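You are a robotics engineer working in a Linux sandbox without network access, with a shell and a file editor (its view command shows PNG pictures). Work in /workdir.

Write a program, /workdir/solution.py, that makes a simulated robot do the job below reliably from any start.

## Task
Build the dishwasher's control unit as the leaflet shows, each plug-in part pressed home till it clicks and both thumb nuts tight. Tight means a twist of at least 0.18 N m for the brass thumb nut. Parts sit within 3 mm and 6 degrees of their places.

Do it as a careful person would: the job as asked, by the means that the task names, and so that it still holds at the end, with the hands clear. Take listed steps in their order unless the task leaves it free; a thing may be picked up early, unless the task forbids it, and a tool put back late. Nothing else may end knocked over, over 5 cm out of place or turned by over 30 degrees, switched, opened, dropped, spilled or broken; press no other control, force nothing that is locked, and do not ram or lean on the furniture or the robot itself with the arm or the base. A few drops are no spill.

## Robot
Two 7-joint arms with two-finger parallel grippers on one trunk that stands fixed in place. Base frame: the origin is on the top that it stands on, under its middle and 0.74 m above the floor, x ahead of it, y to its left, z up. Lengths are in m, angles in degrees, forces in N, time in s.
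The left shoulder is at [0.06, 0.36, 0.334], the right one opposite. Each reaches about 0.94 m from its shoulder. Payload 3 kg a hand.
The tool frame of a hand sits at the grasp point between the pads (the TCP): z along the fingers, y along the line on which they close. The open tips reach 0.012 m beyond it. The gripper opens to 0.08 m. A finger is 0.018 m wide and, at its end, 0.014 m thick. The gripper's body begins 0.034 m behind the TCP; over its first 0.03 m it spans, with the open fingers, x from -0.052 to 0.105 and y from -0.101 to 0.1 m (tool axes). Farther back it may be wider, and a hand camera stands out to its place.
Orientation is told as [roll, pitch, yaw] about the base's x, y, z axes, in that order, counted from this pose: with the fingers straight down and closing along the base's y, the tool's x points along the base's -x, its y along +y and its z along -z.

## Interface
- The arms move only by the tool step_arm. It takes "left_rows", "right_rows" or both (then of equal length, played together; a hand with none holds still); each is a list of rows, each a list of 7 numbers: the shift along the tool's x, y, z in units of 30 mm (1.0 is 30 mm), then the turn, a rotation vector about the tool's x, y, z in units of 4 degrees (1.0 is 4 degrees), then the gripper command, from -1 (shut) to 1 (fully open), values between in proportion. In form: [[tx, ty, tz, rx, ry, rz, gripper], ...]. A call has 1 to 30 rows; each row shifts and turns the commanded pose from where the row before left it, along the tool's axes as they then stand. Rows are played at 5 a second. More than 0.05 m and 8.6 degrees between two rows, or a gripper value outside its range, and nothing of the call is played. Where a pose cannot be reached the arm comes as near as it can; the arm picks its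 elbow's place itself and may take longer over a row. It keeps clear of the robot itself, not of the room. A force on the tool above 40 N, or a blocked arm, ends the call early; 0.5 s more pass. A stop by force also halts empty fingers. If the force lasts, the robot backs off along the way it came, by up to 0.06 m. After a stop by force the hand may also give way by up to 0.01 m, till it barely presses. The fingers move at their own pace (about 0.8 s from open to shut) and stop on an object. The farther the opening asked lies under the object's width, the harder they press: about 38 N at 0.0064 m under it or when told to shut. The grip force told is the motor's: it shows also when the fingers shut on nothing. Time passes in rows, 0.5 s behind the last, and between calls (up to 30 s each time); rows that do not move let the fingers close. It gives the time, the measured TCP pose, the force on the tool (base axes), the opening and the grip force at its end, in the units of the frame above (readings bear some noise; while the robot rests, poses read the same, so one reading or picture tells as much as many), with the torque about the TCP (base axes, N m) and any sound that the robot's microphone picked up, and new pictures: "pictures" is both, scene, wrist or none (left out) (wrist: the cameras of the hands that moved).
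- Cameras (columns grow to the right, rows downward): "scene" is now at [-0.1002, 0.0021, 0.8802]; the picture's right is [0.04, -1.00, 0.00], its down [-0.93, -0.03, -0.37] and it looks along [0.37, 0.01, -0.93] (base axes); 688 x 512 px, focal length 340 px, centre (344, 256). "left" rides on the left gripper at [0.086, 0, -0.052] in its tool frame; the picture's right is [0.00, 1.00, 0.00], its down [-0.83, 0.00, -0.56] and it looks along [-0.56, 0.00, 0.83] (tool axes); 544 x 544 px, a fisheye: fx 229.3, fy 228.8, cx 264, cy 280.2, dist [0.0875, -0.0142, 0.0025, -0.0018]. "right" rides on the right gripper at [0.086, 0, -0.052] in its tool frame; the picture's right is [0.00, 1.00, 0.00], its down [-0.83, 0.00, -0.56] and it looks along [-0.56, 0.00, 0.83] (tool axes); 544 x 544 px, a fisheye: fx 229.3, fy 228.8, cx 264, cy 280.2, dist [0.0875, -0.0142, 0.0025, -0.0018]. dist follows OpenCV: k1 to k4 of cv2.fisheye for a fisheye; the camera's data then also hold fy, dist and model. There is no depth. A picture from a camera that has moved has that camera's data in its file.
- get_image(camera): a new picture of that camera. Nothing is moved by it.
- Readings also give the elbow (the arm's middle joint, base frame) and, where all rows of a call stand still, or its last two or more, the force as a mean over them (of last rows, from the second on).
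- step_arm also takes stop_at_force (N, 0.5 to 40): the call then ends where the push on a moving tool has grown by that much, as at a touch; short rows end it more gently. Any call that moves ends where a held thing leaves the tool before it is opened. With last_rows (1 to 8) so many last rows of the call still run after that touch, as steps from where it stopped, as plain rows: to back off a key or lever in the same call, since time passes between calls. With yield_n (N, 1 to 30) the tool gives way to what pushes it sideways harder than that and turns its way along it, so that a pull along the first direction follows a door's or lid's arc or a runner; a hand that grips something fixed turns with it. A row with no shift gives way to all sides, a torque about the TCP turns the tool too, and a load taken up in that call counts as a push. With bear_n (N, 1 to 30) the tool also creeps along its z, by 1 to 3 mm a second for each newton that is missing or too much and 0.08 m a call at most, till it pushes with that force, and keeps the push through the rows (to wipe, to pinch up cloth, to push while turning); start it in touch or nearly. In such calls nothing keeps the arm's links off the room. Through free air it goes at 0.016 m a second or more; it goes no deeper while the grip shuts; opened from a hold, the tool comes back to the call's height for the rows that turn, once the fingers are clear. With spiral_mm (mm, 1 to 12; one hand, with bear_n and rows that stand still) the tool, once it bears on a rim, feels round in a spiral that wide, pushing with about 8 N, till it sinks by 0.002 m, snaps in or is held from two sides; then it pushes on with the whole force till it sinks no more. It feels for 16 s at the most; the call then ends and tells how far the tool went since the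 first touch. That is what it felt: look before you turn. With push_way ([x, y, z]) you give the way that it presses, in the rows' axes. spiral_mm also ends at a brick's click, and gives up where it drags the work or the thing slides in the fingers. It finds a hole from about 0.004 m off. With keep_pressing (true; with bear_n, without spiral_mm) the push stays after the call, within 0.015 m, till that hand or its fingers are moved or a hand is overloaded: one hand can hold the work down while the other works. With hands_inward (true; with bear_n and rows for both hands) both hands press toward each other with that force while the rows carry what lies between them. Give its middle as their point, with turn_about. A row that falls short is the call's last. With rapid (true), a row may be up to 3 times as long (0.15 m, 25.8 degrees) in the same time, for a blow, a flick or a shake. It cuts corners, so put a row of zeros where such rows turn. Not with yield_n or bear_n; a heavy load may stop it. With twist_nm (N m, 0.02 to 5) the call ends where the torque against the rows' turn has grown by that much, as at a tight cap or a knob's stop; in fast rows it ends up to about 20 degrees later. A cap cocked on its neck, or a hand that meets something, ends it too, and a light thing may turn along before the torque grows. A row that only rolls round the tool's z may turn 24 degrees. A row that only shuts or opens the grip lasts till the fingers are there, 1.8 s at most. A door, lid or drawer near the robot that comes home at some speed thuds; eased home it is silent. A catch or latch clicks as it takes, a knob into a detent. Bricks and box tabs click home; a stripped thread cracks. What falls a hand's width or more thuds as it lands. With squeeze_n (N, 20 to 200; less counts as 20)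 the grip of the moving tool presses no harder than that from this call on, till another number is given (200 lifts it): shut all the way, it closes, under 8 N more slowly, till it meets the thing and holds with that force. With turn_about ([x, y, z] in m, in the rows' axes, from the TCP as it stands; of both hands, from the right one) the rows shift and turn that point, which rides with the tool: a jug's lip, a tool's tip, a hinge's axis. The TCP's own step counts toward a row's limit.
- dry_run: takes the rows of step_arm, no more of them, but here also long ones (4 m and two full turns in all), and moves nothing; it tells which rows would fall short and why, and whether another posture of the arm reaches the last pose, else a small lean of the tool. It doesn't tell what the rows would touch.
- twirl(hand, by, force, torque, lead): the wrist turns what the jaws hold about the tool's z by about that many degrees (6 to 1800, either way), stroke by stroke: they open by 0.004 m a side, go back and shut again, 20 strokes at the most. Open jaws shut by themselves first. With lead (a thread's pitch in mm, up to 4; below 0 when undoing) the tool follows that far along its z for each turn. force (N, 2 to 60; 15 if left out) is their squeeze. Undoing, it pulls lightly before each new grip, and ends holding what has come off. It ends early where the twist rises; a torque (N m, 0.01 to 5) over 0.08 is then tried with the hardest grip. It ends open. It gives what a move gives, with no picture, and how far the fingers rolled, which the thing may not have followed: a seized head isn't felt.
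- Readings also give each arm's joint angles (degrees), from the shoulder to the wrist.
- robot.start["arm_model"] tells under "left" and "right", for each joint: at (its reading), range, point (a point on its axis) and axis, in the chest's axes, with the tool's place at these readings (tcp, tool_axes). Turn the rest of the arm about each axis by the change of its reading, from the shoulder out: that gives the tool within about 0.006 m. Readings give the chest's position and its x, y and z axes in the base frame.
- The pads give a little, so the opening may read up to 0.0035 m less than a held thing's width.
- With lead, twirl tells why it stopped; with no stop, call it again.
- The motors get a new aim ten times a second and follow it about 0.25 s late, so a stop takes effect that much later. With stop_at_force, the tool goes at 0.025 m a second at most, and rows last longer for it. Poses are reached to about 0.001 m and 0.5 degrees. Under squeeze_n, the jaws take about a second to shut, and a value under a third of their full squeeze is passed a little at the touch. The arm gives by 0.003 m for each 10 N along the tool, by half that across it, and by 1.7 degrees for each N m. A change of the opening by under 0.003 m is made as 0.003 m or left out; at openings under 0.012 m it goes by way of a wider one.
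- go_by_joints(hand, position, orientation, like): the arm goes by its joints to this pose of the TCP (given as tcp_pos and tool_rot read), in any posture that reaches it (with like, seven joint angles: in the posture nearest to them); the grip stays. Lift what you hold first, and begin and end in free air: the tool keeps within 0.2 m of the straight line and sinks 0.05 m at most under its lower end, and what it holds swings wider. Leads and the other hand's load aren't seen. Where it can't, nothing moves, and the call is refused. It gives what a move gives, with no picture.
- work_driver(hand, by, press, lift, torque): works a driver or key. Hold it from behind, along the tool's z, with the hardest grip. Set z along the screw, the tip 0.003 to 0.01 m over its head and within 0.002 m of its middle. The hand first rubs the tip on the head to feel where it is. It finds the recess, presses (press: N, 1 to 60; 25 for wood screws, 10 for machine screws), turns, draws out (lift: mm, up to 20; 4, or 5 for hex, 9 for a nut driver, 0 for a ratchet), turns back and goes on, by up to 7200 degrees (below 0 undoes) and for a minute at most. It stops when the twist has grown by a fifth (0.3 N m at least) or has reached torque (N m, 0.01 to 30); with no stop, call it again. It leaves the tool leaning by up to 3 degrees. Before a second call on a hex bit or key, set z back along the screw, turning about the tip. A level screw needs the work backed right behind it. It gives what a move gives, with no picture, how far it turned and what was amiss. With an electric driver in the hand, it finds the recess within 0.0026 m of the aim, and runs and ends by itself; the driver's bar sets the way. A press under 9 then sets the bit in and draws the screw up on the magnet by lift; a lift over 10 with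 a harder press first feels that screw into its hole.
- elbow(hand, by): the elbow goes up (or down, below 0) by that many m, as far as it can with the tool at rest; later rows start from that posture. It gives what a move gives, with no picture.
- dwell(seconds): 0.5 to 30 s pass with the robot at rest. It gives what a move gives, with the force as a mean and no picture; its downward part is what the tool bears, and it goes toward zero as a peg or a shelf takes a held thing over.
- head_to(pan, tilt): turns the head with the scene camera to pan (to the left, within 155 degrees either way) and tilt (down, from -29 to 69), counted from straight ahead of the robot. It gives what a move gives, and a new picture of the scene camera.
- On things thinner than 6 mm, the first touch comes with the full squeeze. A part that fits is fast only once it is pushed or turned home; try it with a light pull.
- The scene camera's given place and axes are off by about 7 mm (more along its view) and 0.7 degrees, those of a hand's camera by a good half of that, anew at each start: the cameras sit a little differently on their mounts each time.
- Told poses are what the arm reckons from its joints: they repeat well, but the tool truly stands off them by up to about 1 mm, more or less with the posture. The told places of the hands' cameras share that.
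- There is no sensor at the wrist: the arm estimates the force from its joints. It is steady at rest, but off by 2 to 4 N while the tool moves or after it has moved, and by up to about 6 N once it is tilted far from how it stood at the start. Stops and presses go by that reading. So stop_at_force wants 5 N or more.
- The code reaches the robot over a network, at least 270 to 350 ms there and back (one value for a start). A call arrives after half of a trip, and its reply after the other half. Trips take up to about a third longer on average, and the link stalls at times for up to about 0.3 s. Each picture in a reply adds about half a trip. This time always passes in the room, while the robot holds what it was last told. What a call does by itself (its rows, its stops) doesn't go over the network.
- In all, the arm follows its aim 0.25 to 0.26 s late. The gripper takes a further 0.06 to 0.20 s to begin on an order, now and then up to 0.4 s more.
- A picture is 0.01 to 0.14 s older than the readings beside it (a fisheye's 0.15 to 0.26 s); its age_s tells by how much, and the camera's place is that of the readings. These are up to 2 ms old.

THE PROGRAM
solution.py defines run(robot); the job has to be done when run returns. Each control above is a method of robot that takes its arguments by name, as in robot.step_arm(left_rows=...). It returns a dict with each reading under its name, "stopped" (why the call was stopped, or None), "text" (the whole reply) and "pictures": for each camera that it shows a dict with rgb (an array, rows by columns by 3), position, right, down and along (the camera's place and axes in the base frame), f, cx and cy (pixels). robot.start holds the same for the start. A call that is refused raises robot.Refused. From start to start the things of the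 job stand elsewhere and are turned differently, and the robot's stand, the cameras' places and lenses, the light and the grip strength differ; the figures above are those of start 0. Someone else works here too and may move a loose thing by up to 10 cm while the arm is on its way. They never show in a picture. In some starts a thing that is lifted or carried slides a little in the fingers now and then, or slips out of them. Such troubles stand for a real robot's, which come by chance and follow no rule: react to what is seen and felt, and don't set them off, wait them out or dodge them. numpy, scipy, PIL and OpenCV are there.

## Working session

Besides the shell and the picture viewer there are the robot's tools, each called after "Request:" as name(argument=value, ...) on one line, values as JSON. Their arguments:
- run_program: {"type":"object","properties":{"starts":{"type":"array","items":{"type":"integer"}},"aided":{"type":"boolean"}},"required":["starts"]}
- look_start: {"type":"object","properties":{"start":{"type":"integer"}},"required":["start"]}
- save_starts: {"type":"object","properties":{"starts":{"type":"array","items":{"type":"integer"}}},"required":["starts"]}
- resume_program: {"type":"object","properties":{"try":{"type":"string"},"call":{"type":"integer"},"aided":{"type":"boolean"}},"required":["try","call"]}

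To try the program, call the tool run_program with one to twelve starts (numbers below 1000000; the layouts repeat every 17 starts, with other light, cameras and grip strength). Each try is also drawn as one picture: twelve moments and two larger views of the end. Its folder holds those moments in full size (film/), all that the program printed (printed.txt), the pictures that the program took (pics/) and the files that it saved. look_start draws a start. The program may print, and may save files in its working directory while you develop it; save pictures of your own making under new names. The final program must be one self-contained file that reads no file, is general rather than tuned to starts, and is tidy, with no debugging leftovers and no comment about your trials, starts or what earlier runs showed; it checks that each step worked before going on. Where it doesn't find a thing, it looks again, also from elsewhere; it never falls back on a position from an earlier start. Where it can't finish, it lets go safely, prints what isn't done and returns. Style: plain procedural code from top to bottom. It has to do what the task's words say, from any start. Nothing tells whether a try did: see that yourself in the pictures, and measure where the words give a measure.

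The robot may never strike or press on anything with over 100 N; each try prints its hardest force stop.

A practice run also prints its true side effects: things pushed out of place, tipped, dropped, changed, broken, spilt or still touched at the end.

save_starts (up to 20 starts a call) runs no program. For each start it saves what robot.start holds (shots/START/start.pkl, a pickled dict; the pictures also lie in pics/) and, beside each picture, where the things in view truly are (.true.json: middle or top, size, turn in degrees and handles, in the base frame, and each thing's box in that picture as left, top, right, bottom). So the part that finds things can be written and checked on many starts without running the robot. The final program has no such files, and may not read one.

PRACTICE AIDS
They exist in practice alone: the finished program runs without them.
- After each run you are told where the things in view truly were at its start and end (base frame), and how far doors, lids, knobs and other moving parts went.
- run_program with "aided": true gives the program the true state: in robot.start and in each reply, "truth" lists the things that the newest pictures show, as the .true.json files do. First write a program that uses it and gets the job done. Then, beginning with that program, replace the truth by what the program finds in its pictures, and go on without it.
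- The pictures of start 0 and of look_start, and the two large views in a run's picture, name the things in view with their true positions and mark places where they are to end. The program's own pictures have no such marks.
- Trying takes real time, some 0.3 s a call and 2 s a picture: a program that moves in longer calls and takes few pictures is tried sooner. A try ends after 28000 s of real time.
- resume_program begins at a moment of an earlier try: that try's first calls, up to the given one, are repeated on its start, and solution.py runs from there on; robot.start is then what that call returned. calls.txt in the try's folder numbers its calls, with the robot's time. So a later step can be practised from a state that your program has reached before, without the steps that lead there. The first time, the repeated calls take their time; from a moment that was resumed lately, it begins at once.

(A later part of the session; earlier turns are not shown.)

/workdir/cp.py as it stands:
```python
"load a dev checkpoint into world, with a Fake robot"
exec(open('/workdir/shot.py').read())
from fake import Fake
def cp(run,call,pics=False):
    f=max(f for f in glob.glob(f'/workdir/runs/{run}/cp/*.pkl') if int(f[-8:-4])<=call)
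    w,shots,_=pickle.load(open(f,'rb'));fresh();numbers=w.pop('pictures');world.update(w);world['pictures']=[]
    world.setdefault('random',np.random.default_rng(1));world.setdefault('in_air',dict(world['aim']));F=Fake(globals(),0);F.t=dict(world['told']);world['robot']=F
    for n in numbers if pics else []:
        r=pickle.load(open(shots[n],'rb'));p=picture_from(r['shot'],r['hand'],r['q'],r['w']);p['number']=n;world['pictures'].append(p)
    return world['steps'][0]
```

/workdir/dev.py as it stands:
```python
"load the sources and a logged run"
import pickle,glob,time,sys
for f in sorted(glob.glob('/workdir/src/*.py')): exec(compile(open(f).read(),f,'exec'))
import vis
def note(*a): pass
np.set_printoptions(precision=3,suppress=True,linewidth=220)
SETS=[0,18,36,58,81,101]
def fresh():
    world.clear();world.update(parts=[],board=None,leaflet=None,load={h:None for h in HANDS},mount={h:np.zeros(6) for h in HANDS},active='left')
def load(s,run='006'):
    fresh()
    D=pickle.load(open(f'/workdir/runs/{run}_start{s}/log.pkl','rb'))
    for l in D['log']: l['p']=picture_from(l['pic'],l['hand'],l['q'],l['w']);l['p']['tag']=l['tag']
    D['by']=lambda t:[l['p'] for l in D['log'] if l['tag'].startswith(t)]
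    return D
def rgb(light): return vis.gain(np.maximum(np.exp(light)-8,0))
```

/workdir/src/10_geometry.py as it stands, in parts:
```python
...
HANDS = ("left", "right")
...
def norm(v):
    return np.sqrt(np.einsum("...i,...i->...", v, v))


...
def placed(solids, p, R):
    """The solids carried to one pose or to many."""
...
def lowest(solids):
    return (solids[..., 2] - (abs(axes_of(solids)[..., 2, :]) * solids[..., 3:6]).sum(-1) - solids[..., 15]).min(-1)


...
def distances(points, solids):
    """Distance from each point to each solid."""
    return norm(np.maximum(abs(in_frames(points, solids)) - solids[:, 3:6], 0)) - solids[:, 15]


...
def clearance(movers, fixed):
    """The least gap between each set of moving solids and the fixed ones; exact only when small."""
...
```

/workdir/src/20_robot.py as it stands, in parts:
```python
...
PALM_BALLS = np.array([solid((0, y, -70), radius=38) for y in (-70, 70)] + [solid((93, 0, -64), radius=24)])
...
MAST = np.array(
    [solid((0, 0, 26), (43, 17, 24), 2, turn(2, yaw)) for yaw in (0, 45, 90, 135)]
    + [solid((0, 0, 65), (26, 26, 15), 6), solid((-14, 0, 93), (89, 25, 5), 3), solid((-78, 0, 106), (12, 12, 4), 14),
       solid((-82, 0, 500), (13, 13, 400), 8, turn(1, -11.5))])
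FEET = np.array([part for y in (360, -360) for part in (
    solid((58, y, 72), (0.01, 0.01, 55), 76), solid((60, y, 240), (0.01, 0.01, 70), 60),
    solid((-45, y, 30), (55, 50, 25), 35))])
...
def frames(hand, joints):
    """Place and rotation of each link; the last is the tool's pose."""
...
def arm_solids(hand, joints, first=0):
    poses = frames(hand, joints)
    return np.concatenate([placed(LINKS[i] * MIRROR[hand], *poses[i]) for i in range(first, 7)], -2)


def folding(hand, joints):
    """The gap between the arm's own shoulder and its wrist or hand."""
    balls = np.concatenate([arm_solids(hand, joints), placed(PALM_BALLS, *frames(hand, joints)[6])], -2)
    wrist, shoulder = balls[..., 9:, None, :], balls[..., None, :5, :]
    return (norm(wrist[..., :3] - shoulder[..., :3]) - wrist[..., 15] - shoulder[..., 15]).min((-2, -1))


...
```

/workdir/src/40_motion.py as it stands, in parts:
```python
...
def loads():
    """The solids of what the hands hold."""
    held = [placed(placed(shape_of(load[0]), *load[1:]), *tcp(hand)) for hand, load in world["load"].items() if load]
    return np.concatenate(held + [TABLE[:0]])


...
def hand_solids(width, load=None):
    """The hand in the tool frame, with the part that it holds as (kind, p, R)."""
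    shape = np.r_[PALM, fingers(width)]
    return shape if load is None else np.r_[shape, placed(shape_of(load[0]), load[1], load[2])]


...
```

```bash
cd /workdir && export OMP_NUM_THREADS=1 && cat > t26.py <<'EOF'
"which pair of bodies separates refused goals from postures that were reached"
exec(open('/workdir/dev.py').read())
import json
S=[(f.split('/')[1],json.loads(l)) for f in sorted(glob.glob('runs/01[0478]*/swings.txt')) for l in open(f)]
good={h:[] for h in HANDS};bad={h:[] for h in HANDS}
for run,(n,h,ok,q0,like,q1,qo,w) in S:
    if ok: good[h].append(q1+[w])
for run,(n,h,ok,q0,like,q1,qo,w) in S:
    if not ok and not any(abs(np.array(like)-b[:7]).max()<3 for b in bad[h]) and abs(np.array(good[h])[:,:7]-like).max(1).min()>6: bad[h].append(like+[w])
def gaps(h,Q):
    Q=np.array(Q);q=Q[:,:7];A=arm_solids(h,q);p,R=frames(h,q)[6];B=np.concatenate([A,placed(PALM_BALLS,p,R)],1)
    own=FEET[:3] if h=='left' else FEET[3:];oth=FEET[3:] if h=='left' else FEET[:3]
    out={}
    for i in range(5,B.shape[1]):
        c=B[:,i,:3];r=B[:,i,15]
        for name,F in (('ownfoot',own[:1]),('ownneck',own[1:2]),('ownback',own[2:]),('othfoot',oth),('mastbase',MAST[:7]),('mastpole',MAST[7:])): out[i,name]=distances(c,F).min(1)-r
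        for j in range(B.shape[1]):
            if j<5 and i>=9 or (9<=j<11 and i>=16) or (5<=j<9 and i>=13): out[i,j]=norm(c-B[:,j,:3])-r-B[:,j,15]
    return out
G={h:gaps(h,good[h]) for h in HANDS};Bd={h:gaps(h,bad[h]) for h in HANDS}
lo={k:min(G[h][k].min() for h in HANDS) for k in G['left']}
print({k:int(v*1000) for k,v in lo.items() if v<.035})
for h in HANDS:
    for i,b in enumerate(bad[h]):
        v=sorted((Bd[h][k][i]-lo[k],str(k),Bd[h][k][i]) for k in lo if Bd[h][k][i]<.07)[:3]
        print(h[0],np.round(b[:7]).astype(int),' '.join('%s %d(%d)'%(k,d*1000,g*1000) for d,k,g in v))
EOF
python3 t26.py | tr -d "'" | cut -c1-900
```

```text
{(6, mastpole): 19, (7, mastpole): 15, (8, mastpole): 4, (9, mastpole): 6, (10, mastpole): 10, (11, mastpole): 9, (11, 0): 34, (12, mastpole): 4, (13, mastpole): 8, (14, othfoot): 21, (14, mastpole): 3, (14, 0): 34, (14, 2): 22, (15, mastpole): 9, (16, mastpole): 18, (17, othfoot): 33, (17, mastbase): 32, (17, mastpole): 11, (18, ownfoot): 34, (18, othfoot): 22, (18, mastbase): 19, (18, mastpole): 14, (18, 0): 34, (19, ownfoot): 23, (19, othfoot): 19, (19, mastbase): 25, (19, mastpole): 19, (19, 2): 31, (20, ownneck): 33, (20, othfoot): 11, (20, mastbase): 20, (20, mastpole): 13, (20, 0): 24, (20, 1): 17, (20, 2): 6}
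l [ 85  51 -77 166  54  93 -34] (20, ownfoot) -8(34) (20, ownneck) -7(26) (20, 1) 0(16)
l [ 85  67 -83 168  60 111 -36] (20, 1) -14(3) (19, 1) -7(56) (20, ownneck) -7(26)
l [ 99  54 -95 163  46 110 -34] (20, 0) -20(4) (19, 1) -6(57) (20, 1) 6(24)
l [150  71 -76 166  47  89 -64] (8, mastpole) 3(7) (18, ownneck) 11(59) (18, ownfoot) 11(46)
l [ 159   77 -112  164   15  105  -70] (18, 0) -40(-5) (16, 0) -16(57) (18, 1) 0(41)
l [ 98  65 -78 165  54 102 -44] (20, 1) -8(8) (20, ownneck) -7(26) (20, ownfoot) 0(42)
l [102  63 -93 163  42 108 -42] (20, 0) -25(-1) (20, 1) -1(16) (20, ownneck) 13(47)
l [ 90  65 -79 166  58 105 -40] (20, 1) -7(9) (20, ownneck) -6(26) (20, ownfoot) -1(41)
l [ 98  62 -91 164  48 111 -40] (20, 0) -20(3) (20, 1) -6(11) (19, 1) -2(61)
l [105  57 -78 165  49  92 -44] (20, ownneck) -7(26) (20, 1) -7(10) (20, ownfoot) -1(41)
l [114  55 -78 166  45  87 -46] (6, mastpole) -15(4) (20, ownneck) -7(26) (20, 1) -5(12)
l [  90   11   -4  158 -151  -21   22] (18, ownback) -17(68) (18, ownfoot) 0(33) (18, ownneck) 1(49)
l [  21   -1   55  147  -68   20 -100] (17, mastpole) 47(58) (14, mastpole) 48(51)
l [   1  -18   33  136  -65   27 -142] 
l [   1  -28   33  116  -65   27 -142] 
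l [   1  -18   33  124  -65   28 -143] 
l [ 43  45  36 108  -7  23 -62] (16, othfoot) 3(69) (18, othfoot) 23(46) (17, othfoot) 34(67)
l [ 27  64  58  97 -37  48 -74] (16, othfoot) 3(69) (17, othfoot) 15(49) (19, othfoot) 30(50)
l [ 57  38  22 116   1   8 -36] (18, othfoot) -1(21) (16, othfoot) 1(67)
l [  41   45   35  114  -39   12 -186] (19, othfoot) 1(21) (16, othfoot) 1(67) (20, othfoot) 6(17)
l [ 36  50  45 115  19   2 102] (20, othfoot) 8(19) (19, othfoot) 19(39)
l [-22   2  -5 155  29  77  12] 
l [-21  11 -13 142  24  84  10] 
l [ 25  45  38 102  37  53  58] 
l [  79  -10   -4  161 -159  -12 -198] (18, mastpole) 19(33)
l [  57   42    8   95   -8   43 -172] 
l [  59   13  -10  129  -82   13 -164] 
l [  59   -2  -10  119  -82   13 -164] 
l [  59  -17  -10  109  -82   13 -164] 
l [  75    4   31  162  151   -1 -158] (13, mastpole) 1(9) (12, mastpole) 2(6) (20, ownfoot) 12(55)
l [ -11  -15  100  157 -137  -19  -18] (19, mastpole) 2(22) (20, mastpole) 13(26) (19, mastbase) 14(39)
l [   5   28   37  159 -136  -19   20] (18, ownfoot) 15(49) (18, ownneck) 18(66) (19, mastbase) 19(45)
l [-18  51  75 156 146 -21 -70] (19, ownfoot) 23(47) (19, ownneck) 25(64) (18, mastbase) 33(52)
l [  39    8   36  162 -132   -7   80] (19, mastbase) 2(28) (17, mastpole) 23(35) (14, 2) 31(53)
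l [  36    6   41  163 -133   -4   98] (19, mastbase) 16(41) (14, 2) 20(43) (20, ownfoot) 21(64)
l [ 51  44   0  91 -17  44  94] 
l [ 34  26  15 124 -78  15  82] 
l [ 34  11  15 114 -78  15  82] 
l [ 34  -4  15 104 -78  15  82] 
l [ 17 -11  15 116 -69  31  71] 
l [138  66 -56  56  54  80  70] (7, mastpole) -3(11) (8, mastpole) 14(18) (9, mastpole) 38(44)
r [  30   53   64  123  -63   54 -144] (20, othfoot) -7(3) (12, mastpole) 4(8) (14, othfoot) 39(60)
r [ 47  27   9 116  -6  93   0] 
r [ 97  13 -42 124 -70  41 -67] 
r [ 97  -2 -42 114 -70  41 -67] 
r [ 45  12   6 115  -4  81   2] 
r [45 33 11 90 -8 88  2] 
r [ 42  29  12 112  -9  94   0] 
r [ 96  14 -41 121 -75  41 -64] 
r [ 96  -1 -41 111 -75  41 -64] 
r [45 35  9 86 -9 89  0] 
r [ 50  22   6 129 -20  82  -4] 
r [ 47  25  11 119  -5  92   2] 
r [ 21   9   9 121  12  74  22] 
r [ 85  -5 -38 120 -58  34 -52] 
r [ 21  -1   9 101  12  74  22] 
r [ 21 -10   0 115   0  75  22] 
r [ 105   -4  -47  114  -70   34 -127] 
r [ 10   7  15 127  25  65  28] 
r [ 10  -3  15 107  25  65  28] 
r [ 45 -10   0 115   0  75 -50] 
r [ 81  -7 -31 113 -45  25 -50] 
r [  68   33   32  113  -26   54 -178] (16, othfoot) -12(53) (19, othfoot) -5(14) (15, othfoot) -2(47)
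r [  37   68   75  112  -72   83 -174] (19, othfoot) -9(10) (11, mastpole) 15(24) (20, othfoot) 23(34)
r [  49   69   73  100  -68   90 -175] (19, othfoot) -5(14) (20, othfoot) 19(30) (11, mastpole) 21(30)
r [  65   23   26  131    8   29 -100] (18, othfoot) -8(13) (11, mastpole) 0(8) (12, mastpole) 12(16)
r [  56   24   30  133    8   28 -114] (18, othfoot) -1(21) (19, mastbase) 20(46) (12, mastpole) 23(27)
r [ -57   36 -112  164   11   97  -48] (19, 1) -25(38) (19, 0) -13(25) (20, 0) 7(31)
r [  7  -2 -38 160  26  90 -38] (20, 1) 39(57) (20, 0) 42(66)
r [-101   31   42  164 -140  -15   18] (15, 2) -11(52) (19, ownfoot) -4(19) (19, ownneck) -4(35)
r [ -90   25   37  163 -140  -15   22] (19, ownfoot) -3(19) (19, ownneck) -2(37) (15, 2) -1(62)
r [-100  -18   98  159   72   64   20] 
r [ -40   -7   41  138   89   29 -106] 
r [ -40   -8   42  126   87   29 -103] 
r [  12  -26    1  137   24   96 -140] 
r [ -40    7   42  136   87   29 -103] 
r [-120   68   72  166  125  -15  -54] (17, ownfoot) -22(25) (17, ownneck) -21(48) (15, ownfoot) -18(57)
r [ -9   8   0 144  18  81  10] 
r [ 32  40  46 120  14  45  60] (19, othfoot) -4(15)
r [ 33  37  43 120  13  47  54] (19, othfoot) 11(31)
r [  39   13  -37  166 -145  -20  -20] (16, ownfoot) -24(49) (16, ownneck) -21(51) (16, 1) -14(61)
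r [   7  -28    1  137    5  106 -172] 
r [ 62  -6   4 105 -39  58 -42] 
r [ 62  19  16 134  -6  14 -10] (12, mastpole) 42(47) (11, mastpole) 51(60)
r [ 66  27  12 128  -4  18  43] (19, othfoot) 6(26) (12, mastpole) 62(66)
r [  3  23   2 122  28  85  20] 
r [ 63  26  32 133  87  16  44] (17, mastbase) 4(36) (13, mastpole) 11(19) (18, mastpole) 12(26)
r [  14   58   64  135  -77   26 -188] (18, mastpole) 3(18) (18, mastbase) 11(30) (17, mastbase) 23(55)
r [ 47  34  47 125 -25  43  58] (11, mastpole) 0(9) (12, mastpole) 4(8) (15, othfoot) 15(66)
r [  6  11   2 142   6  82   4] 
r [-29   1 -13 121  -6 107 -50] 
r [-143  -19  -12  169  142  -18   60] (15, 0) 0(51) (14, 0) 0(34) (14, ownneck) 2(63)
r [-149  -14   -1  168  140  -21   90] (14, 0) 24(58)
```

```bash
cd /workdir && export OMP_NUM_THREADS=1 && cat >> t26.py <<'EOF'
print('reached, q4>148 and q6<25')
seen=[]
for h in HANDS:
    for q in good[h]:
        q=np.array(q[:7])
        if q[3]>148 and q[5]<25 and not any(abs(q-s).max()<8 for s in seen): seen.append(q);print(' OK',h[0],q.round().astype(int),'fold %d'%(folding(h,q)*1000), 'p',frames(h,q)[6][0].round(2))
seen=[]
for run,(n,h,ok,q0,like,q1,qo,w) in S:
    q=np.array(like)
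    if not ok and q[3]>148 and q[5]<25 and not any(abs(q-s).max()<8 for s in seen): seen.append(q);print(' NO',h[0],q.round().astype(int),'fold %d'%(folding(h,q)*1000),'p',frames(h,q)[6][0].round(2))
EOF
python3 t26.py | sed -n '/reached/,$p'; cat t10.py
```

```text
reached, q4>148 and q6<25
 OK l [ 19   4   2 161  -4  25  -6] fold 93 p [0.38 0.24 0.08]
 OK l [ 26  -1  18 163   2  18 -48] fold 87 p [0.32 0.11 0.1 ]
 OK l [  4 -16 -20 152  65  23 -28] fold 115 p [0.52 0.49 0.28]
 OK l [ 38  13 -41 160 120  -2 -73] fold 76 p [0.33 0.49 0.07]
 OK l [ 25  13 -26 160 112  -6 -52] fold 95 p [0.33 0.49 0.07]
 OK l [  7  13  -8 157 115 -12 -46] fold 102 p [0.33 0.49 0.07]
 OK l [-14   4  -2 161   0  16  48] fold 94 p [0.42 0.46 0.09]
 OK l [ 15 -14   6 152   1  16  51] fold 114 p [0.52 0.19 0.27]
 OK l [ 43  -1  14 164   1  17  55] fold 85 p [0.25 0.06 0.1 ]
 OK l [  48    2   20  160   -2   18 -111] fold 94 p [0.2  0.01 0.1 ]
 OK l [ 39   8  14 152  -5  21 -32] fold 115 p [0.31 0.01 0.1 ]
 OK l [ 48   5  12 156  -3  20 -28] fold 105 p [0.26 0.01 0.1 ]
 OK l [ -18   14   17  150   38   13 -100] fold 120 p [0.5  0.37 0.07]
 OK l [-16   5  15 152  33  21 -93] fold 116 p [0.5  0.37 0.12]
 OK l [ 27  16 -28 152 -33   6  81] fold 114 p [0.5  0.36 0.07]
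 OK l [  -2   13    1  148   -1   19 -175] fold 123 p [0.5  0.36 0.08]
 OK l [  -5    8   15  158   52   13 -116] fold 100 p [0.43 0.31 0.07]
 OK l [   5    6    3  160   -1   14 -110] fold 96 p [0.43 0.31 0.08]
 OK l [ -20    5   -6  161   42   22 -139] fold 93 p [0.37 0.51 0.07]
 OK l [  15  -15  -47  168   77   20 -134] fold 76 p [0.36 0.51 0.13]
 OK l [ 48  10  15 152  -8  19 -55] fold 116 p [ 0.24 -0.02  0.09]
 OK l [ 37  -1   8 163   1  17 -44] fold 87 p [0.32 0.11 0.1 ]
 OK l [  92   -8  -40  163 -134  -14  -83] fold 45 p [0.12 0.09 0.14]
 OK l [ 144   12  -55  158 -138  -12  -21] fold 63 p [0.02 0.11 0.07]
 OK l [  62   -8   -7  169 -130    0  -52] fold 49 p [0.15 0.11 0.11]
 OK l [ 138   11  -46  156 -150  -11   -4] fold 81 p [0.02 0.11 0.07]
 OK l [  65  -10  -21  168 -129   -4  -56] fold 34 p [0.18 0.12 0.12]
 OK l [ 116   -6  -52  162 -155   -4 -159] fold 41 p [0.12 0.09 0.11]
 OK l [  81    9    0  161 -147  -19 -153] fold 91 p [0.   0.17 0.08]
 OK l [  62   -9   12  169 -141   -5 -142] fold 35 p [0.07 0.12 0.11]
 OK l [   1  -26   66  157 -130  -20 -142] fold 62 p [0.15 0.05 0.16]
 OK l [  34    2   20  165 -137  -20 -163] fold 53 p [0.09 0.14 0.11]
 OK l [  68    3   -5  160 -147  -17 -171] fold 94 p [0.09 0.13 0.1 ]
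 OK l [  51    9   17  150   -7   22 -148] fold 119 p [ 0.21 -0.05  0.1 ]
 OK l [ 57   4  16 158  -3  19  32] fold 101 p [ 0.17 -0.01  0.1 ]
 OK l [ 50   6  13 155  -4  20 -66] fold 108 p [ 0.24 -0.01  0.1 ]
 OK l [ 51  11  -2 150   2  20  94] fold 120 p [0.34 0.03 0.09]
 OK l [  49    5   15  151   -3   24 -168] fold 116 p [ 0.25 -0.03  0.12]
 OK l [ 18  -5  10 162   2  24 -70] fold 91 p [0.39 0.19 0.13]
 OK l [ 16   6  10 161  -4  14 -66] fold 93 p [0.39 0.19 0.08]
 OK l [ 20   5   7 161  -3  14 -31] fold 93 p [0.39 0.19 0.08]
 OK l [ 56   8  16 156  -8  16 -95] fold 106 p [ 0.17 -0.03  0.08]
 OK l [   2   11   72  159    5   24 -119] fold 98 p [ 0.11 -0.    0.09]
 OK l [  3  -8  20 159  31  20 -62] fold 97 p [0.45 0.22 0.17]
 OK l [-14  16  32 156   3   0 -42] fold 105 p [0.46 0.2  0.07]
 OK l [-60  40  61 156 -17  -2 -68] fold 103 p [0.46 0.2  0.08]
 OK l [-95  44  99 158 -26  22 -51] fold 91 p [0.46 0.2  0.22]
 OK l [ -39    8   35  162  141  -11 -101] fold 78 p [0.27 0.43 0.07]
 OK l [   4   -3   28  168  135   21 -159] fold 74 p [0.31 0.21 0.08]
 OK l [ 20  12   8 150  -6  18   2] fold 120 p [0.44 0.15 0.08]
 OK l [   0    3    6  163   28   24 -150] fold 88 p [0.38 0.32 0.07]
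 OK l [ 40  -2  21 166   3  16 -32] fold 80 p [0.23 0.06 0.1 ]
 OK l [  49   10   17  148   -8   22 -106] fold 123 p [ 0.23 -0.05  0.1 ]
 OK l [ 11  -4   6 166   1  18  76] fold 79 p [0.39 0.26 0.11]
 OK l [ 39   9   8 150  -3  22  79] fold 119 p [0.36 0.04 0.1 ]
 OK l [ 37  10  38 157  -3  20  49] fold 102 p [ 0.14 -0.01  0.08]
 OK l [  48    8   28  157   25   22 -132] fold 103 p [ 0.13 -0.    0.08]
 OK l [ 23   1  18 157  -1  22  72] fold 103 p [0.36 0.1  0.12]
 OK l [ 45   5  15 155  -5  20  64] fold 107 p [0.26 0.   0.1 ]
 OK l [ 32   0  26 162  -1  17 -32] fold 89 p [0.26 0.05 0.1 ]
 OK l [  58    8    9  158 -138  -18   46] fold 99 p [0.05 0.11 0.09]
 OK l [  65    7   -6  159 -145  -16   32] fold 97 p [0.11 0.13 0.09]
 OK l [ 112    6  -47  164 -133  -12  -34] fold 36 p [0.08 0.13 0.08]
 OK l [ 126    9  -48  163 -150  -17  -35] fold 47 p [0.05 0.18 0.08]
 OK l [  64    2  -16  164 -133  -11  -70] fold 68 p [0.15 0.13 0.09]
 OK l [  56    2   10  162 -151   -7 -195] fold 70 p [0.1  0.12 0.09]
 OK l [ 127   15  -37  150 -154  -20 -184] fold 119 p [0.02 0.1  0.08]
 OK l [ 130    0  -48  162 -160    2 -190] fold 44 p [0.07 0.09 0.09]
 OK l [  85   -9   -7  160 -165  -12 -189] fold 95 p [0.08 0.09 0.14]
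 OK l [  62  -17  -29  162 -157  -18 -156] fold 67 p [0.23 0.15 0.18]
 OK l [ 106   -6  -14  166 -154   -9 -182] fold 71 p [-0.01  0.14  0.11]
 OK l [ 121    4  -40  159 -156  -16 -187] fold 69 p [0.05 0.13 0.1 ]
 OK l [ 108    0  -49  156 -152  -19 -186] fold 76 p [0.13 0.1  0.13]
 OK l [  49   -2   37  155  132    8 -144] fold 108 p [ 0.14 -0.02  0.14]
 OK l [  84  -12    6  161  103    4 -111] fold 93 p [ 0.14 -0.02  0.19]
 OK l [ 74 -35  12 153  72  12 -79] fold 113 p [ 0.14 -0.1   0.44]
 OK l [  20    1   42  158 -122   -5    9] fold 83 p [0.13 0.03 0.12]
 OK l [  14   -1   38  149 -126  -12   11] fold 122 p [ 0.22 -0.    0.17]
 OK l [  10   13   34  152 -131  -18   15] fold 112 p [0.18 0.06 0.11]
 OK l [ -2  28  52 150   4 -20 -25] fold 118 p [ 0.37 -0.06  0.13]
 OK l [-19  42  78 148 137 -20 -60] fold 106 p [0.18 0.07 0.09]
 OK l [  37    2   30  151 -100   15   90] fold 109 p [ 0.2  -0.06  0.14]
 OK l [ 49  -8  18 156 -76  12  67] fold 92 p [ 0.2  -0.06  0.19]
 OK l [ -34   21   83  156 -137  -12   80] fold 60 p [0.13 0.03 0.16]
 OK l [  31   -6   36  164 -114  -12   95] fold 56 p [0.07 0.06 0.13]
 OK l [  34    2   45  165 -125   -3  107] fold 36 p [0.02 0.1  0.08]
 OK l [  17    7   30  157 -138  -14   71] fold 83 p [0.17 0.09 0.1 ]
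 OK l [  24    2   54  166 -123   -2  104] fold 29 p [0.02 0.1  0.08]
 OK l [  16    4   41  160 -128  -16   91] fold 62 p [0.09 0.08 0.12]
 OK l [ 129  -10  -66  163 -140   -8  -60] fold 40 p [0.08 0.07 0.13]
 OK l [  96  -14  -44  164 -146   -8  -41] fold 53 p [0.15 0.08 0.15]
 OK l [  36    1   35  163 -135  -10   76] fold 47 p [0.06 0.1  0.1 ]
 OK l [  14   11   59  165 -135    1   93] fold 22 p [0.03 0.1  0.07]
 OK l [ -17   12   73  160 -133   -8   77] fold 42 p [0.1  0.06 0.11]
 OK l [ 70   6  58 168 128 -11 -62] fold 40 p [0.   0.16 0.07]
 OK l [ 52   9  16 150  -6  22  32] fold 119 p [ 0.21 -0.05  0.1 ]
 OK l [-77 -14   3 167 143 -20  85] fold 63 p [0.03 0.59 0.15]
 OK l [-88 -18 -13 169 143 -18  59] fold 35 p [-0.06  0.57  0.15]
 OK l [-98 -16  -2 167 146 -18  66] fold 53 p [-0.06  0.56  0.15]
 OK l [ 17  -8   5 160  27  19 -58] fold 97 p [0.45 0.22 0.17]
 OK l [  34    4   11  156   -2   20 -127] fold 105 p [0.34 0.07 0.1 ]
 OK l [  40   -1    4  163    1   18 -139] fold 87 p [0.32 0.11 0.1 ]
 OK l [  74   -1    2  164    0   17 -106] fold 85 p [0.15 0.02 0.1 ]
 OK l [  0   2   9 157  -1  22  85] fold 103 p [0.45 0.3  0.11]
 OK l [  3   6  -5 150   1  24  -3] fold 119 p [0.49 0.38 0.11]
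 OK l [ 44  -4   5 161   1  23  48] fold 92 p [0.31 0.08 0.13]
 OK r [  9   1  27 165  -3  14  84] fold 84 p [ 0.34 -0.15  0.09]
 OK r [ 20   1  16 165  -1  14  68] fold 84 p [ 0.34 -0.15  0.09]
 OK r [  40    5  -25  155 -125   -9  -12] fold 93 p [ 0.35 -0.19  0.1 ]
 OK r [  41    8  -29  161 -135  -15  -11] fold 71 p [ 0.26 -0.23  0.08]
 OK r [-30  41  64 153 -10   8 -82] fold 112 p [ 0.32 -0.01  0.08]
 OK r [ 39   9  14 148  -6  23 -61] fold 123 p [0.32 0.   0.1 ]
 OK r [  42    9   14  152   -6   19 -178] fold 113 p [ 0.29 -0.01  0.09]
 OK r [ 154   49  -81  160 -130  -17 -137] fold 42 p [ 0.22 -0.17  0.08]
 OK r [ 150   23  -96  153 -132   -7 -135] fold 79 p [ 0.26 -0.07  0.13]
 OK r [ 147   22  -92  152 -141   -6 -127] fold 80 p [ 0.27 -0.07  0.13]
 OK r [ 135   36  -81  159 -153    3 -148] fold 38 p [ 0.32 -0.2   0.1 ]
 OK r [ 128  -42 -112  151  -29    5  -44] fold 111 p [ 0.45 -0.08  0.13]
 OK r [ 41   6  12 158  -4  17  -4] fold 100 p [ 0.29 -0.05  0.09]
 OK r [ 44   5  16 159  -5  16   6] fold 97 p [ 0.24 -0.02  0.09]
 OK r [  -9   11   -2  151    1   18 -131] fold 117 p [ 0.48 -0.44  0.08]
 OK r [  -4   13   16  150   38   14 -100] fold 119 p [ 0.49 -0.28  0.08]
 OK r [  7   2   7 166   0  12 -75] fold 80 p [ 0.39 -0.27  0.08]
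 OK r [  2 -11  14 167   7  23 -80] fold 78 p [ 0.39 -0.27  0.13]
 OK r [ -13   22   83  160  -36   12 -105] fold 61 p [0.09 0.05 0.13]
 OK r [-15  13  91 154  -2  19  40] fold 109 p [0.13 0.07 0.15]
 OK r [ 42   3  12 159  -1  18 -82] fold 97 p [ 0.28 -0.05  0.1 ]
 OK r [  39   -1   41  158    1   23 -118] fold 100 p [0.13 0.03 0.12]
 OK r [  -6    6    4  157   -1   17 -121] fold 104 p [ 0.46 -0.37  0.09]
 OK r [ -10    8   31  157   65    5 -113] fold 102 p [ 0.44 -0.26  0.09]
 OK r [-66   6  45 164 144 -12 -86] fold 54 p [ 0.23 -0.49  0.08]
 OK r [-33 -12   1 154  78  21 -41] fold 110 p [ 0.44 -0.61  0.23]
 OK r [ -63    7   28  159 -145  -17   43] fold 70 p [ 0.3  -0.41  0.1 ]
 OK r [ -80   19   32  162 -139  -16   26] fold 50 p [ 0.27 -0.39  0.08]
 OK r [ -86    9   32  154 -136  -16   18] fold 99 p [ 0.32 -0.52  0.11]
 OK r [ -91   19   34  160 -132  -15   11] fold 64 p [ 0.29 -0.45  0.08]
 OK r [-96  34  90 155 138 -12 -31] fold 63 p [ 0.37 -0.35  0.12]
 OK r [-107   64   71  162  134   -9  -58] fold 48 p [ 0.31 -0.29  0.09]
 OK r [-94  39  79 163 144   7 -51] fold 30 p [ 0.34 -0.3   0.08]
 OK r [-85  37  77 156 140  12 -18] fold 75 p [ 0.41 -0.29  0.09]
 OK r [-139   53   86  164   65   23   -3] fold 86 p [ 0.41 -0.49  0.17]
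 OK r [-129   58   79  165   96    7  -28] fold 83 p [ 0.38 -0.43  0.1 ]
 OK r [-124   61   76  166  108   -2  -37] fold 62 p [ 0.34 -0.38  0.08]
 OK r [-120   38   86  166  126   10  -43] fold 40 p [ 0.36 -0.41  0.1 ]
 OK r [-10   4   7 160  -2  16 -61] fold 96 p [ 0.44 -0.38  0.09]
 OK r [  62    6   14  162   58   14 -122] fold 91 p [ 0.17 -0.03  0.07]
 OK r [-15  31  76 160 -45  24 -66] fold 48 p [ 0.12 -0.    0.09]
 OK r [109  42 -68 164  25  10  82] fold 84 p [ 0.41 -0.3   0.08]
 OK r [ -3   5   4 159  -2  16  33] fold 97 p [ 0.44 -0.35  0.09]
 OK r [ 34   8  15 151  -6  21 -41] fold 117 p [ 0.34 -0.03  0.1 ]
 OK r [  20    6  -18  168 -136  -17  -19] fold 47 p [ 0.21 -0.26  0.08]
 OK r [  20   -5  -19  157 -138  -19  -22] fold 102 p [ 0.34 -0.25  0.16]
 OK r [  28    8  -26  164 -144  -19  -21] fold 65 p [ 0.22 -0.28  0.08]
 OK r [ 13  10   0 151   0  20  28] fold 117 p [ 0.48 -0.26  0.09]
 OK r [ 36  10  14 148  -6  22  26] fold 123 p [ 0.33 -0.01  0.1 ]
 OK r [ -1  -9   3 164   1  25  31] fold 85 p [ 0.42 -0.35  0.14]
 OK r [ 13  10   8 150  -3  20  -6] fold 120 p [ 0.47 -0.2   0.09]
 OK r [ 41  12  12 149  -7  20  45] fold 122 p [ 0.32 -0.    0.09]
 OK r [  26   -1   21  157  -22    8 -146] fold 102 p [ 0.35 -0.02  0.15]
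 OK r [ -8  11  -2 151   2  18  18] fold 118 p [ 0.48 -0.44  0.08]
 OK r [ 14   2   0 166   1  12  14] fold 80 p [ 0.39 -0.28  0.08]
 OK r [ -3   4  13 151  32  23 -96] fold 117 p [ 0.49 -0.28  0.13]
 OK r [ 39  15 -27 156  -7  -2  34] fold 105 p [ 0.49 -0.28  0.08]
 OK r [ -86   18   85  155  -38   13 -181] fold 80 p [ 0.5  -0.28  0.15]
 OK r [ 20  12  58 151   9  17 -76] fold 116 p [0.13 0.08 0.12]
 OK r [  23    4   -5  162   33   24 -148] fold 90 p [ 0.37 -0.26  0.07]
 OK r [   2   -1    8  167  128   25 -160] fold 78 p [ 0.36 -0.3   0.08]
 OK r [  -6    9   17  157   40   18 -126] fold 102 p [ 0.43 -0.29  0.07]
 OK r [  25   -7   14  166    5   21 -119] fold 80 p [ 0.33 -0.15  0.12]
 OK r [-113  -17  -14  155  109    4   57] fold 107 p [-0.24 -0.67  0.24]
 OK r [-86 -38  31 168 125  25 -23] fold 74 p [ 0.24 -0.7   0.28]
 OK r [-117  -26   15  168  134    2   32] fold 76 p [-0.09 -0.65  0.21]
 OK r [-92 -33 -11 164 133 -14  26] fold 71 p [-0.09 -0.65  0.26]
 OK r [-124  -30   20  156  152  -21   30] fold 105 p [-0.11 -0.64  0.28]
 OK r [  18    1   15  156   -1   23 -132] fold 105 p [ 0.4  -0.14  0.12]
 OK r [  57   -7  -31  165   -6    5 -184] fold 84 p [ 0.42 -0.17  0.15]
 OK r [ -15   11    2  150    0   20 -178] fold 120 p [ 0.48 -0.46  0.09]
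 OK r [-54  -9  22 151  76  25 -39] fold 116 p [ 0.45 -0.61  0.22]
 OK r [ 12   6 -16 163  20   8 -34] fold 88 p [ 0.43 -0.41  0.08]
 OK r [  2   8  63 163 -28  15 -93] fold 53 p [ 0.17 -0.03  0.08]
 OK r [   0   -8   32  151  -14   15 -108] fold 116 p [ 0.48 -0.11  0.23]
 OK r [   0    6   -2  156  125   22 -154] fold 104 p [ 0.44 -0.38  0.08]
 OK r [ -7   2   0 163   0  15  -8] fold 87 p [ 0.42 -0.4   0.09]
 OK r [-52  20  76 161   9   6  41] fold 94 p [ 0.4  -0.15  0.11]
 OK r [ -68   31   40  163 -131  -14   11] fold 43 p [ 0.27 -0.25  0.08]
 OK r [-40  19  76 149 -63  17  61] fold 82 p [ 0.39 -0.03  0.15]
 OK r [ 29   6  14 155  -4  20 -49] fold 108 p [ 0.35 -0.08  0.1 ]
 OK r [ 16   1  20 165  -2  14  24] fold 83 p [ 0.34 -0.15  0.09]
 OK r [ 10   4   1 160 -28  20 -52] fold 96 p [ 0.41 -0.28  0.08]
 OK r [ -24    5   31  163  -12   13 -192] fold 89 p [ 0.42 -0.3   0.08]
 OK r [ 29   5  16 162  -6  13   5] fold 90 p [ 0.31 -0.1   0.08]
 OK r [ 54  -1  26 158   1  22 -88] fold 100 p [0.13 0.02 0.12]
 NO r [  43   11  -32  166 -147  -21   -8] fold 55 p [ 0.18 -0.27  0.08]
 NO l [  90   11   -4  158 -151  -21   22] fold 94 p [-0.    0.17  0.08]
 NO r [-101   31   42  164 -140  -15   18] fold 27 p [ 0.27 -0.37  0.08]
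 NO r [ -90   25   37  163 -140  -15   22] fold 38 p [ 0.27 -0.38  0.08]
 NO r [-120   68   72  166  125  -15  -54] fold 38 p [ 0.29 -0.32  0.09]
 NO r [  39   13  -37  166 -145  -20  -20] fold 46 p [ 0.18 -0.3   0.07]
 NO r [  30   10  -28  167 -141  -19  -20] fold 45 p [ 0.2  -0.28  0.07]
 NO l [  18   11   57  164 -138    0   96] fold 24 p [0.03 0.1  0.07]
 NO l [  79  -10   -4  161 -159  -12 -198] fold 91 p [0.08 0.09 0.14]
 NO l [  75    4   31  162  151   -1 -158] fold 76 p [0.03 0.11 0.07]
 NO l [ 145   12  -54  158 -142  -11  -12] fold 69 p [0.02 0.11 0.07]
 NO l [ -11  -15  100  157 -137  -19  -18] fold 57 p [0.02 0.1  0.1 ]
 NO l [   5   28   37  159 -136  -19   20] fold 67 p [0.07 0.12 0.08]
 NO l [-18  51  75 156 146 -21 -70] fold 61 p [0.07 0.12 0.09]
 NO l [  39    8   36  162 -132   -7   80] fold 53 p [0.02 0.1  0.08]
 NO l [  36    6   41  163 -133   -4   98] fold 43 p [0.02 0.1  0.08]
 NO r [-143  -19  -12  169  142  -18   60] fold 34 p [-0.17 -0.39  0.15]
 NO r [-149  -14   -1  168  140  -21   90] fold 58 p [-0.17 -0.38  0.15]
"plan the whole job offline from the first checkpoint of each layout: t10.py N[:seed] ..."
exec(open('/workdir/cp.py').read())
import json,copy
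RUNS={0:'007_start0',1:'010_start18',3:'010_start20',7:'010_start24',9:'010_start26',12:'010_start29',**{n:f'012_start{n}' for n in (2,4,5,6,8,10)},**{n:f'013_start{n}' for n in (11,13,14,15,16)}}
def setup(n,seed=0):
    run=RUNS[n];cp(run,min(int(f[-8:-4]) for f in glob.glob(f'/workdir/runs/{run}/cp/*.pkl')))
    T=sum([json.load(open(p))['things'] for p in glob.glob(f'/workdir/shots/{n}/pics/*.true.json')],[]);rng=np.random.default_rng(seed)
    for pt in world['parts']:
        assert pt['state']=='loose',pt
        if abs(pt['R'][2,2])<.5:
            x=min(T,key=lambda x:norm(np.array(x['centre'])-pt['p']))
            top=turn(2,x['yaw'])@[1 if 'jumper' in pt['kind'] else -1,0,0]
            if (rng.random()<.5) if seed else pt['R'][:,2]@top<0: pt['R']=pt['R']@turn(1,180)
        pt.update(top_known=True,margin=1.5)
    if seed:
        for pt in world['parts']:
            for _ in range(20 if pt['kind']!='guard' and rng.random()<.4 else 0):
                p=pt['p']+turn(2,rng.uniform(0,360))@[rng.uniform(.04,.1),0,0];R=turn(2,rng.uniform(-40,40))@pt['R']
                if clearance(placed(shape_of(pt['kind']),p,R),np.r_[STAND,furnishings(),part_solids(pt)])>.022: pt.update(p=p,R=R);break
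def fake_move(pt,pl):
    h=pl['hand'];F=world['robot']
    onward = route(h, pl["before"], pl["after"], hand_solids(pl["width"], pl["load"]), surroundings(h, pt))
    ok=onward is not None and travel(h,pl['before'])
    if not ok: bar(h,*pl['grasp']);return h[0]+('!b ' if onward is None else '!a ')
    F.put(h,pl['before']);world['told'].update(F.t);pt['state']='held';world['load'][h]=pl['load'];F.t[h+'_grip_width']=world['told'][h+'_grip_width']=pl['width']
    ok2=swing(h,pl['after']);F.put(h,pl['after']);world['told'].update(F.t);world['load'][h]=None;pt['state']='loose'
    txt='%s%s%.1f%s%s '%(h[0],'F' if pl['final'] else 'R' if pl['rough'] else 'T' if abs((pl['goal'][1].T@UP)@(pt['R'].T@UP))<.5 else 'M',pl['cost'],'' if ok else '!a','' if ok2 else '!b')
    pt['p'],pt['R']=pl['goal'];pt['done']=pl['final'];return txt
def whole(n,seed=0,until=None):
    setup(n,seed);t=time.time();out=[];moves=0
    for k,seat in world['steps']:
        pt=min((p for p in loose_parts() if p['kind']==k),key=lambda part:(not is_upright(part), norm(part["p"] - seat_pose(k, seat)[0])))
        if until:
            if (k,seat)==until or k==until: return pt,seat
            p,R=seat_pose(k,seat);pt.update(p=p,R=R,state='fitted',margin=.3);continue
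        txt=k[:3]+':'
        world['barred']=[]
        for i in range(13):
            pl=plan_move(pt,seat) if i<12 else None
            if pl is None: txt+='FAIL(%.3f,%.3f)'%tuple(pt['p'][:2]);pt['p'],pt['R']=seat_pose(k,seat);break
            txt+=fake_move(pt,pl);moves+=1
            if pt.get('done'): break
        pt.update(state='fitted',margin=.3)
        if VERBOSE or '!' in txt or 'FAIL' in txt or i>2 or 'R' in txt or any(float(x[2:].split('!')[0])>7 for x in txt[4:].split()): out.append(txt.strip())
    print(f'{n}:{seed}',round(time.time()-t),'s',moves,'moves',' | '.join(out),flush=True)
VERBOSE=False
if __name__=='__main__':
    for a in sys.argv[1:]: whole(*map(int,a.split(':')))
```

```bash
cd /workdir && export OMP_NUM_THREADS=1 && cat > t27.py <<'EOF'
"path minima of refused swings in one run"
exec(open('/workdir/dev.py').read())
import json
S=[json.loads(l) for l in open(f'runs/{sys.argv[1]}/swings.txt')];seen=[]
for n,h,ok,q0,like,q1,qo,w in S:
    if ok or any(abs(np.array(like)-s).max()<6 for s in seen): continue
    seen.append(np.array(like))
    q=np.linspace(q0,like,30);p,R=frames(h,q)[6];H=placed(hand_solids(w),p,R);A=arm_solids(h,q,2)
    g=dict(hf=clearance(H,FEET),af=clearance(A,FEET),fold=folding(h,q),hm=clearance(H,MAST),am=clearance(A,MAST))
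    line=np.linspace(p[0],p[-1],30)
    print(n,h[0],' '.join('%s %d@%d/%d'%(k,v.min()*1000,v.argmin(),v[-1]*1000) for k,v in g.items() if v.min()<.05),'off %d sink %d low %d'%(norm(p-line).max()*1000,(min(p[0,2],p[-1,2])-p[:,2].min())*1000,lowest(H).min()*1000),'q',np.round(like).astype(int).tolist())
EOF
python3 t27.py 017_start50; grep -n -B4 "blocked \[ 0.3" runs/017_start50/log.txt | cut -c1-220 | head -12
```

```text
282 r  off 70 sink 0 low 59 q [-6, 16, 6, 134, 23, 81, 16]
319 l fold 24@29/24 hm -9@24/35 am 46@26/52 off 146 sink 0 low 59 q [18, 11, 57, 164, -138, 0, 96]
352 l hm 17@0/30 am 24@0/91 off 12 sink 0 low 68 q [79, -10, -4, 161, -159, -12, -198]
356 l  off 165 sink 0 low 69 q [57, 42, 8, 95, -8, 43, -172]
357 l  off 28 sink 0 low 154 q [59, 13, -10, 129, -82, 13, -164]
358 l  off 46 sink 0 low 154 q [59, -2, -10, 119, -82, 13, -164]
359 l  off 104 sink 0 low 154 q [59, -17, -10, 109, -82, 13, -164]
390 l hm -7@25/37 am 5@28/6 off 166 sink 0 low 59 q [75, 4, 31, 162, 151, -1, -158]
401 l hm -51@22/23 am -40@18/40 off 84 sink 0 low 58 q [145, 12, -54, 158, -142, -11, -12]
411 l hm -51@24/24 am -40@20/45 off 107 sink 0 low 85 q [-11, -15, 100, 157, -137, -19, -18]
427 l hm 29@15/34 off 13 sink 0 low 66 q [5, 28, 37, 159, -136, -19, 20]
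439 l hf 49@29/49 hm 30@27/31 off 13 sink 0 low 72 q [-18, 51, 75, 156, 146, -21, -70]
454 l hm -16@23/19 am 35@29/35 off 80 sink 0 low 67 q [39, 8, 36, 162, -132, -7, 80]
463 l fold 43@29/43 hm -19@22/30 am 32@24/46 off 79 sink 0 low 67 q [36, 6, 41, 163, -133, -4, 98]
486 l hm 32@2/350 off 117 sink 0 low 70 q [51, 44, 0, 91, -17, 44, 94]
487 l hm 32@4/228 off 36 sink 0 low 85 q [34, 26, 15, 124, -78, 15, 82]
488 l hm 30@1/382 off 61 sink 0 low 85 q [34, 11, 15, 114, -78, 15, 82]
489 l hm 33@1/396 off 124 sink 0 low 85 q [34, -4, 15, 104, -78, 15, 82]
490 l hm 35@1/489 off 134 sink 0 low 85 q [17, -11, 15, 116, -69, 31, 71]
643 r hf 29@27/32 hm 18@29/18 am 19@29/19 off 120 sink 0 low 67 q [63, 26, 32, 133, 87, 16, 44]
656 r hf 41@29/41 hm 17@29/17 am 41@29/41 off 108 sink 1 low 63 q [14, 58, 64, 135, -77, 26, -188]
665 r hf 30@13/34 af 35@18/47 hm 42@29/42 am 8@29/8 off 33 sink 0 low 75 q [47, 34, 47, 125, -25, 43, 58]
724 r  off 54 sink 0 low 62 q [-11, 4, 15, 160, 71, 36, -152]
979 r  off 109 sink 0 low 60 q [6, 11, 2, 142, 6, 82, 4]
1080 r hf 39@6/238 off 170 sink 32 low 110 q [-29, 1, -13, 121, -6, 107, -50]
1710 l am 7@6/11 off 16 sink 0 low 179 q [138, 66, -56, 56, 54, 80, 70]
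1720 r hf 35@27/46 fold 34@29/34 off 137 sink 0 low 139 q [-143, -19, -12, 169, 142, -18, 60]
1730 r hf 31@26/49 off 27 sink 0 low 139 q [-149, -14, -1, 168, 140, -21, 90]
1007-778 pic 119 right
1008-   # refit [-0.3   0.15  0.  ] 1.56
1009-779 1902s step_ r (2, 0.41) stop_a=7.0 p 73.2,51.7,65.7 r 0.2,24.3,89.1 F 0,-2,2 T 0.37,0.06,0.04 w 56.4  
1010-780 1904s step_ r (13, 0.41) stop_a=7.0 p 73.4,52.4,58.5 r 0.1,24.3,89.1 F -0,-1,2 T 0.15,-0.06,-0.01 w 56.4  {'right hand out of reach, approached as far as the arm can': "row 3 (row 3: the arm would meet the robot
1011:   # blocked [ 0.363 -0.299 31.5  ]
--
1019-786 pic 120 right
1020-   # refit [-0.6 -0.6  0. ] 1.88
1021-787 1927s step_ r (2, 0.41) stop_a=7.0 p 73.5,56.4,63.2 r -0.2,-33.0,-90.8 F -1,-0,3 T 0.27,-0.13,0.05 w 56.4  
1022-788 1928s step_ r (13, 0.41) stop_a=7.0 p 72.9,56.3,55.5 r -0.2,-32.9,-90.9 F -0,-1,4 T 0.41,0.04,0.11 w 56.4  {'right hand out of reach, approached as far as the arm can': "row 3 (row 3: the arm would meet the robo
1023:   # blocked [ 0.393  0.201 31.5  ]
```

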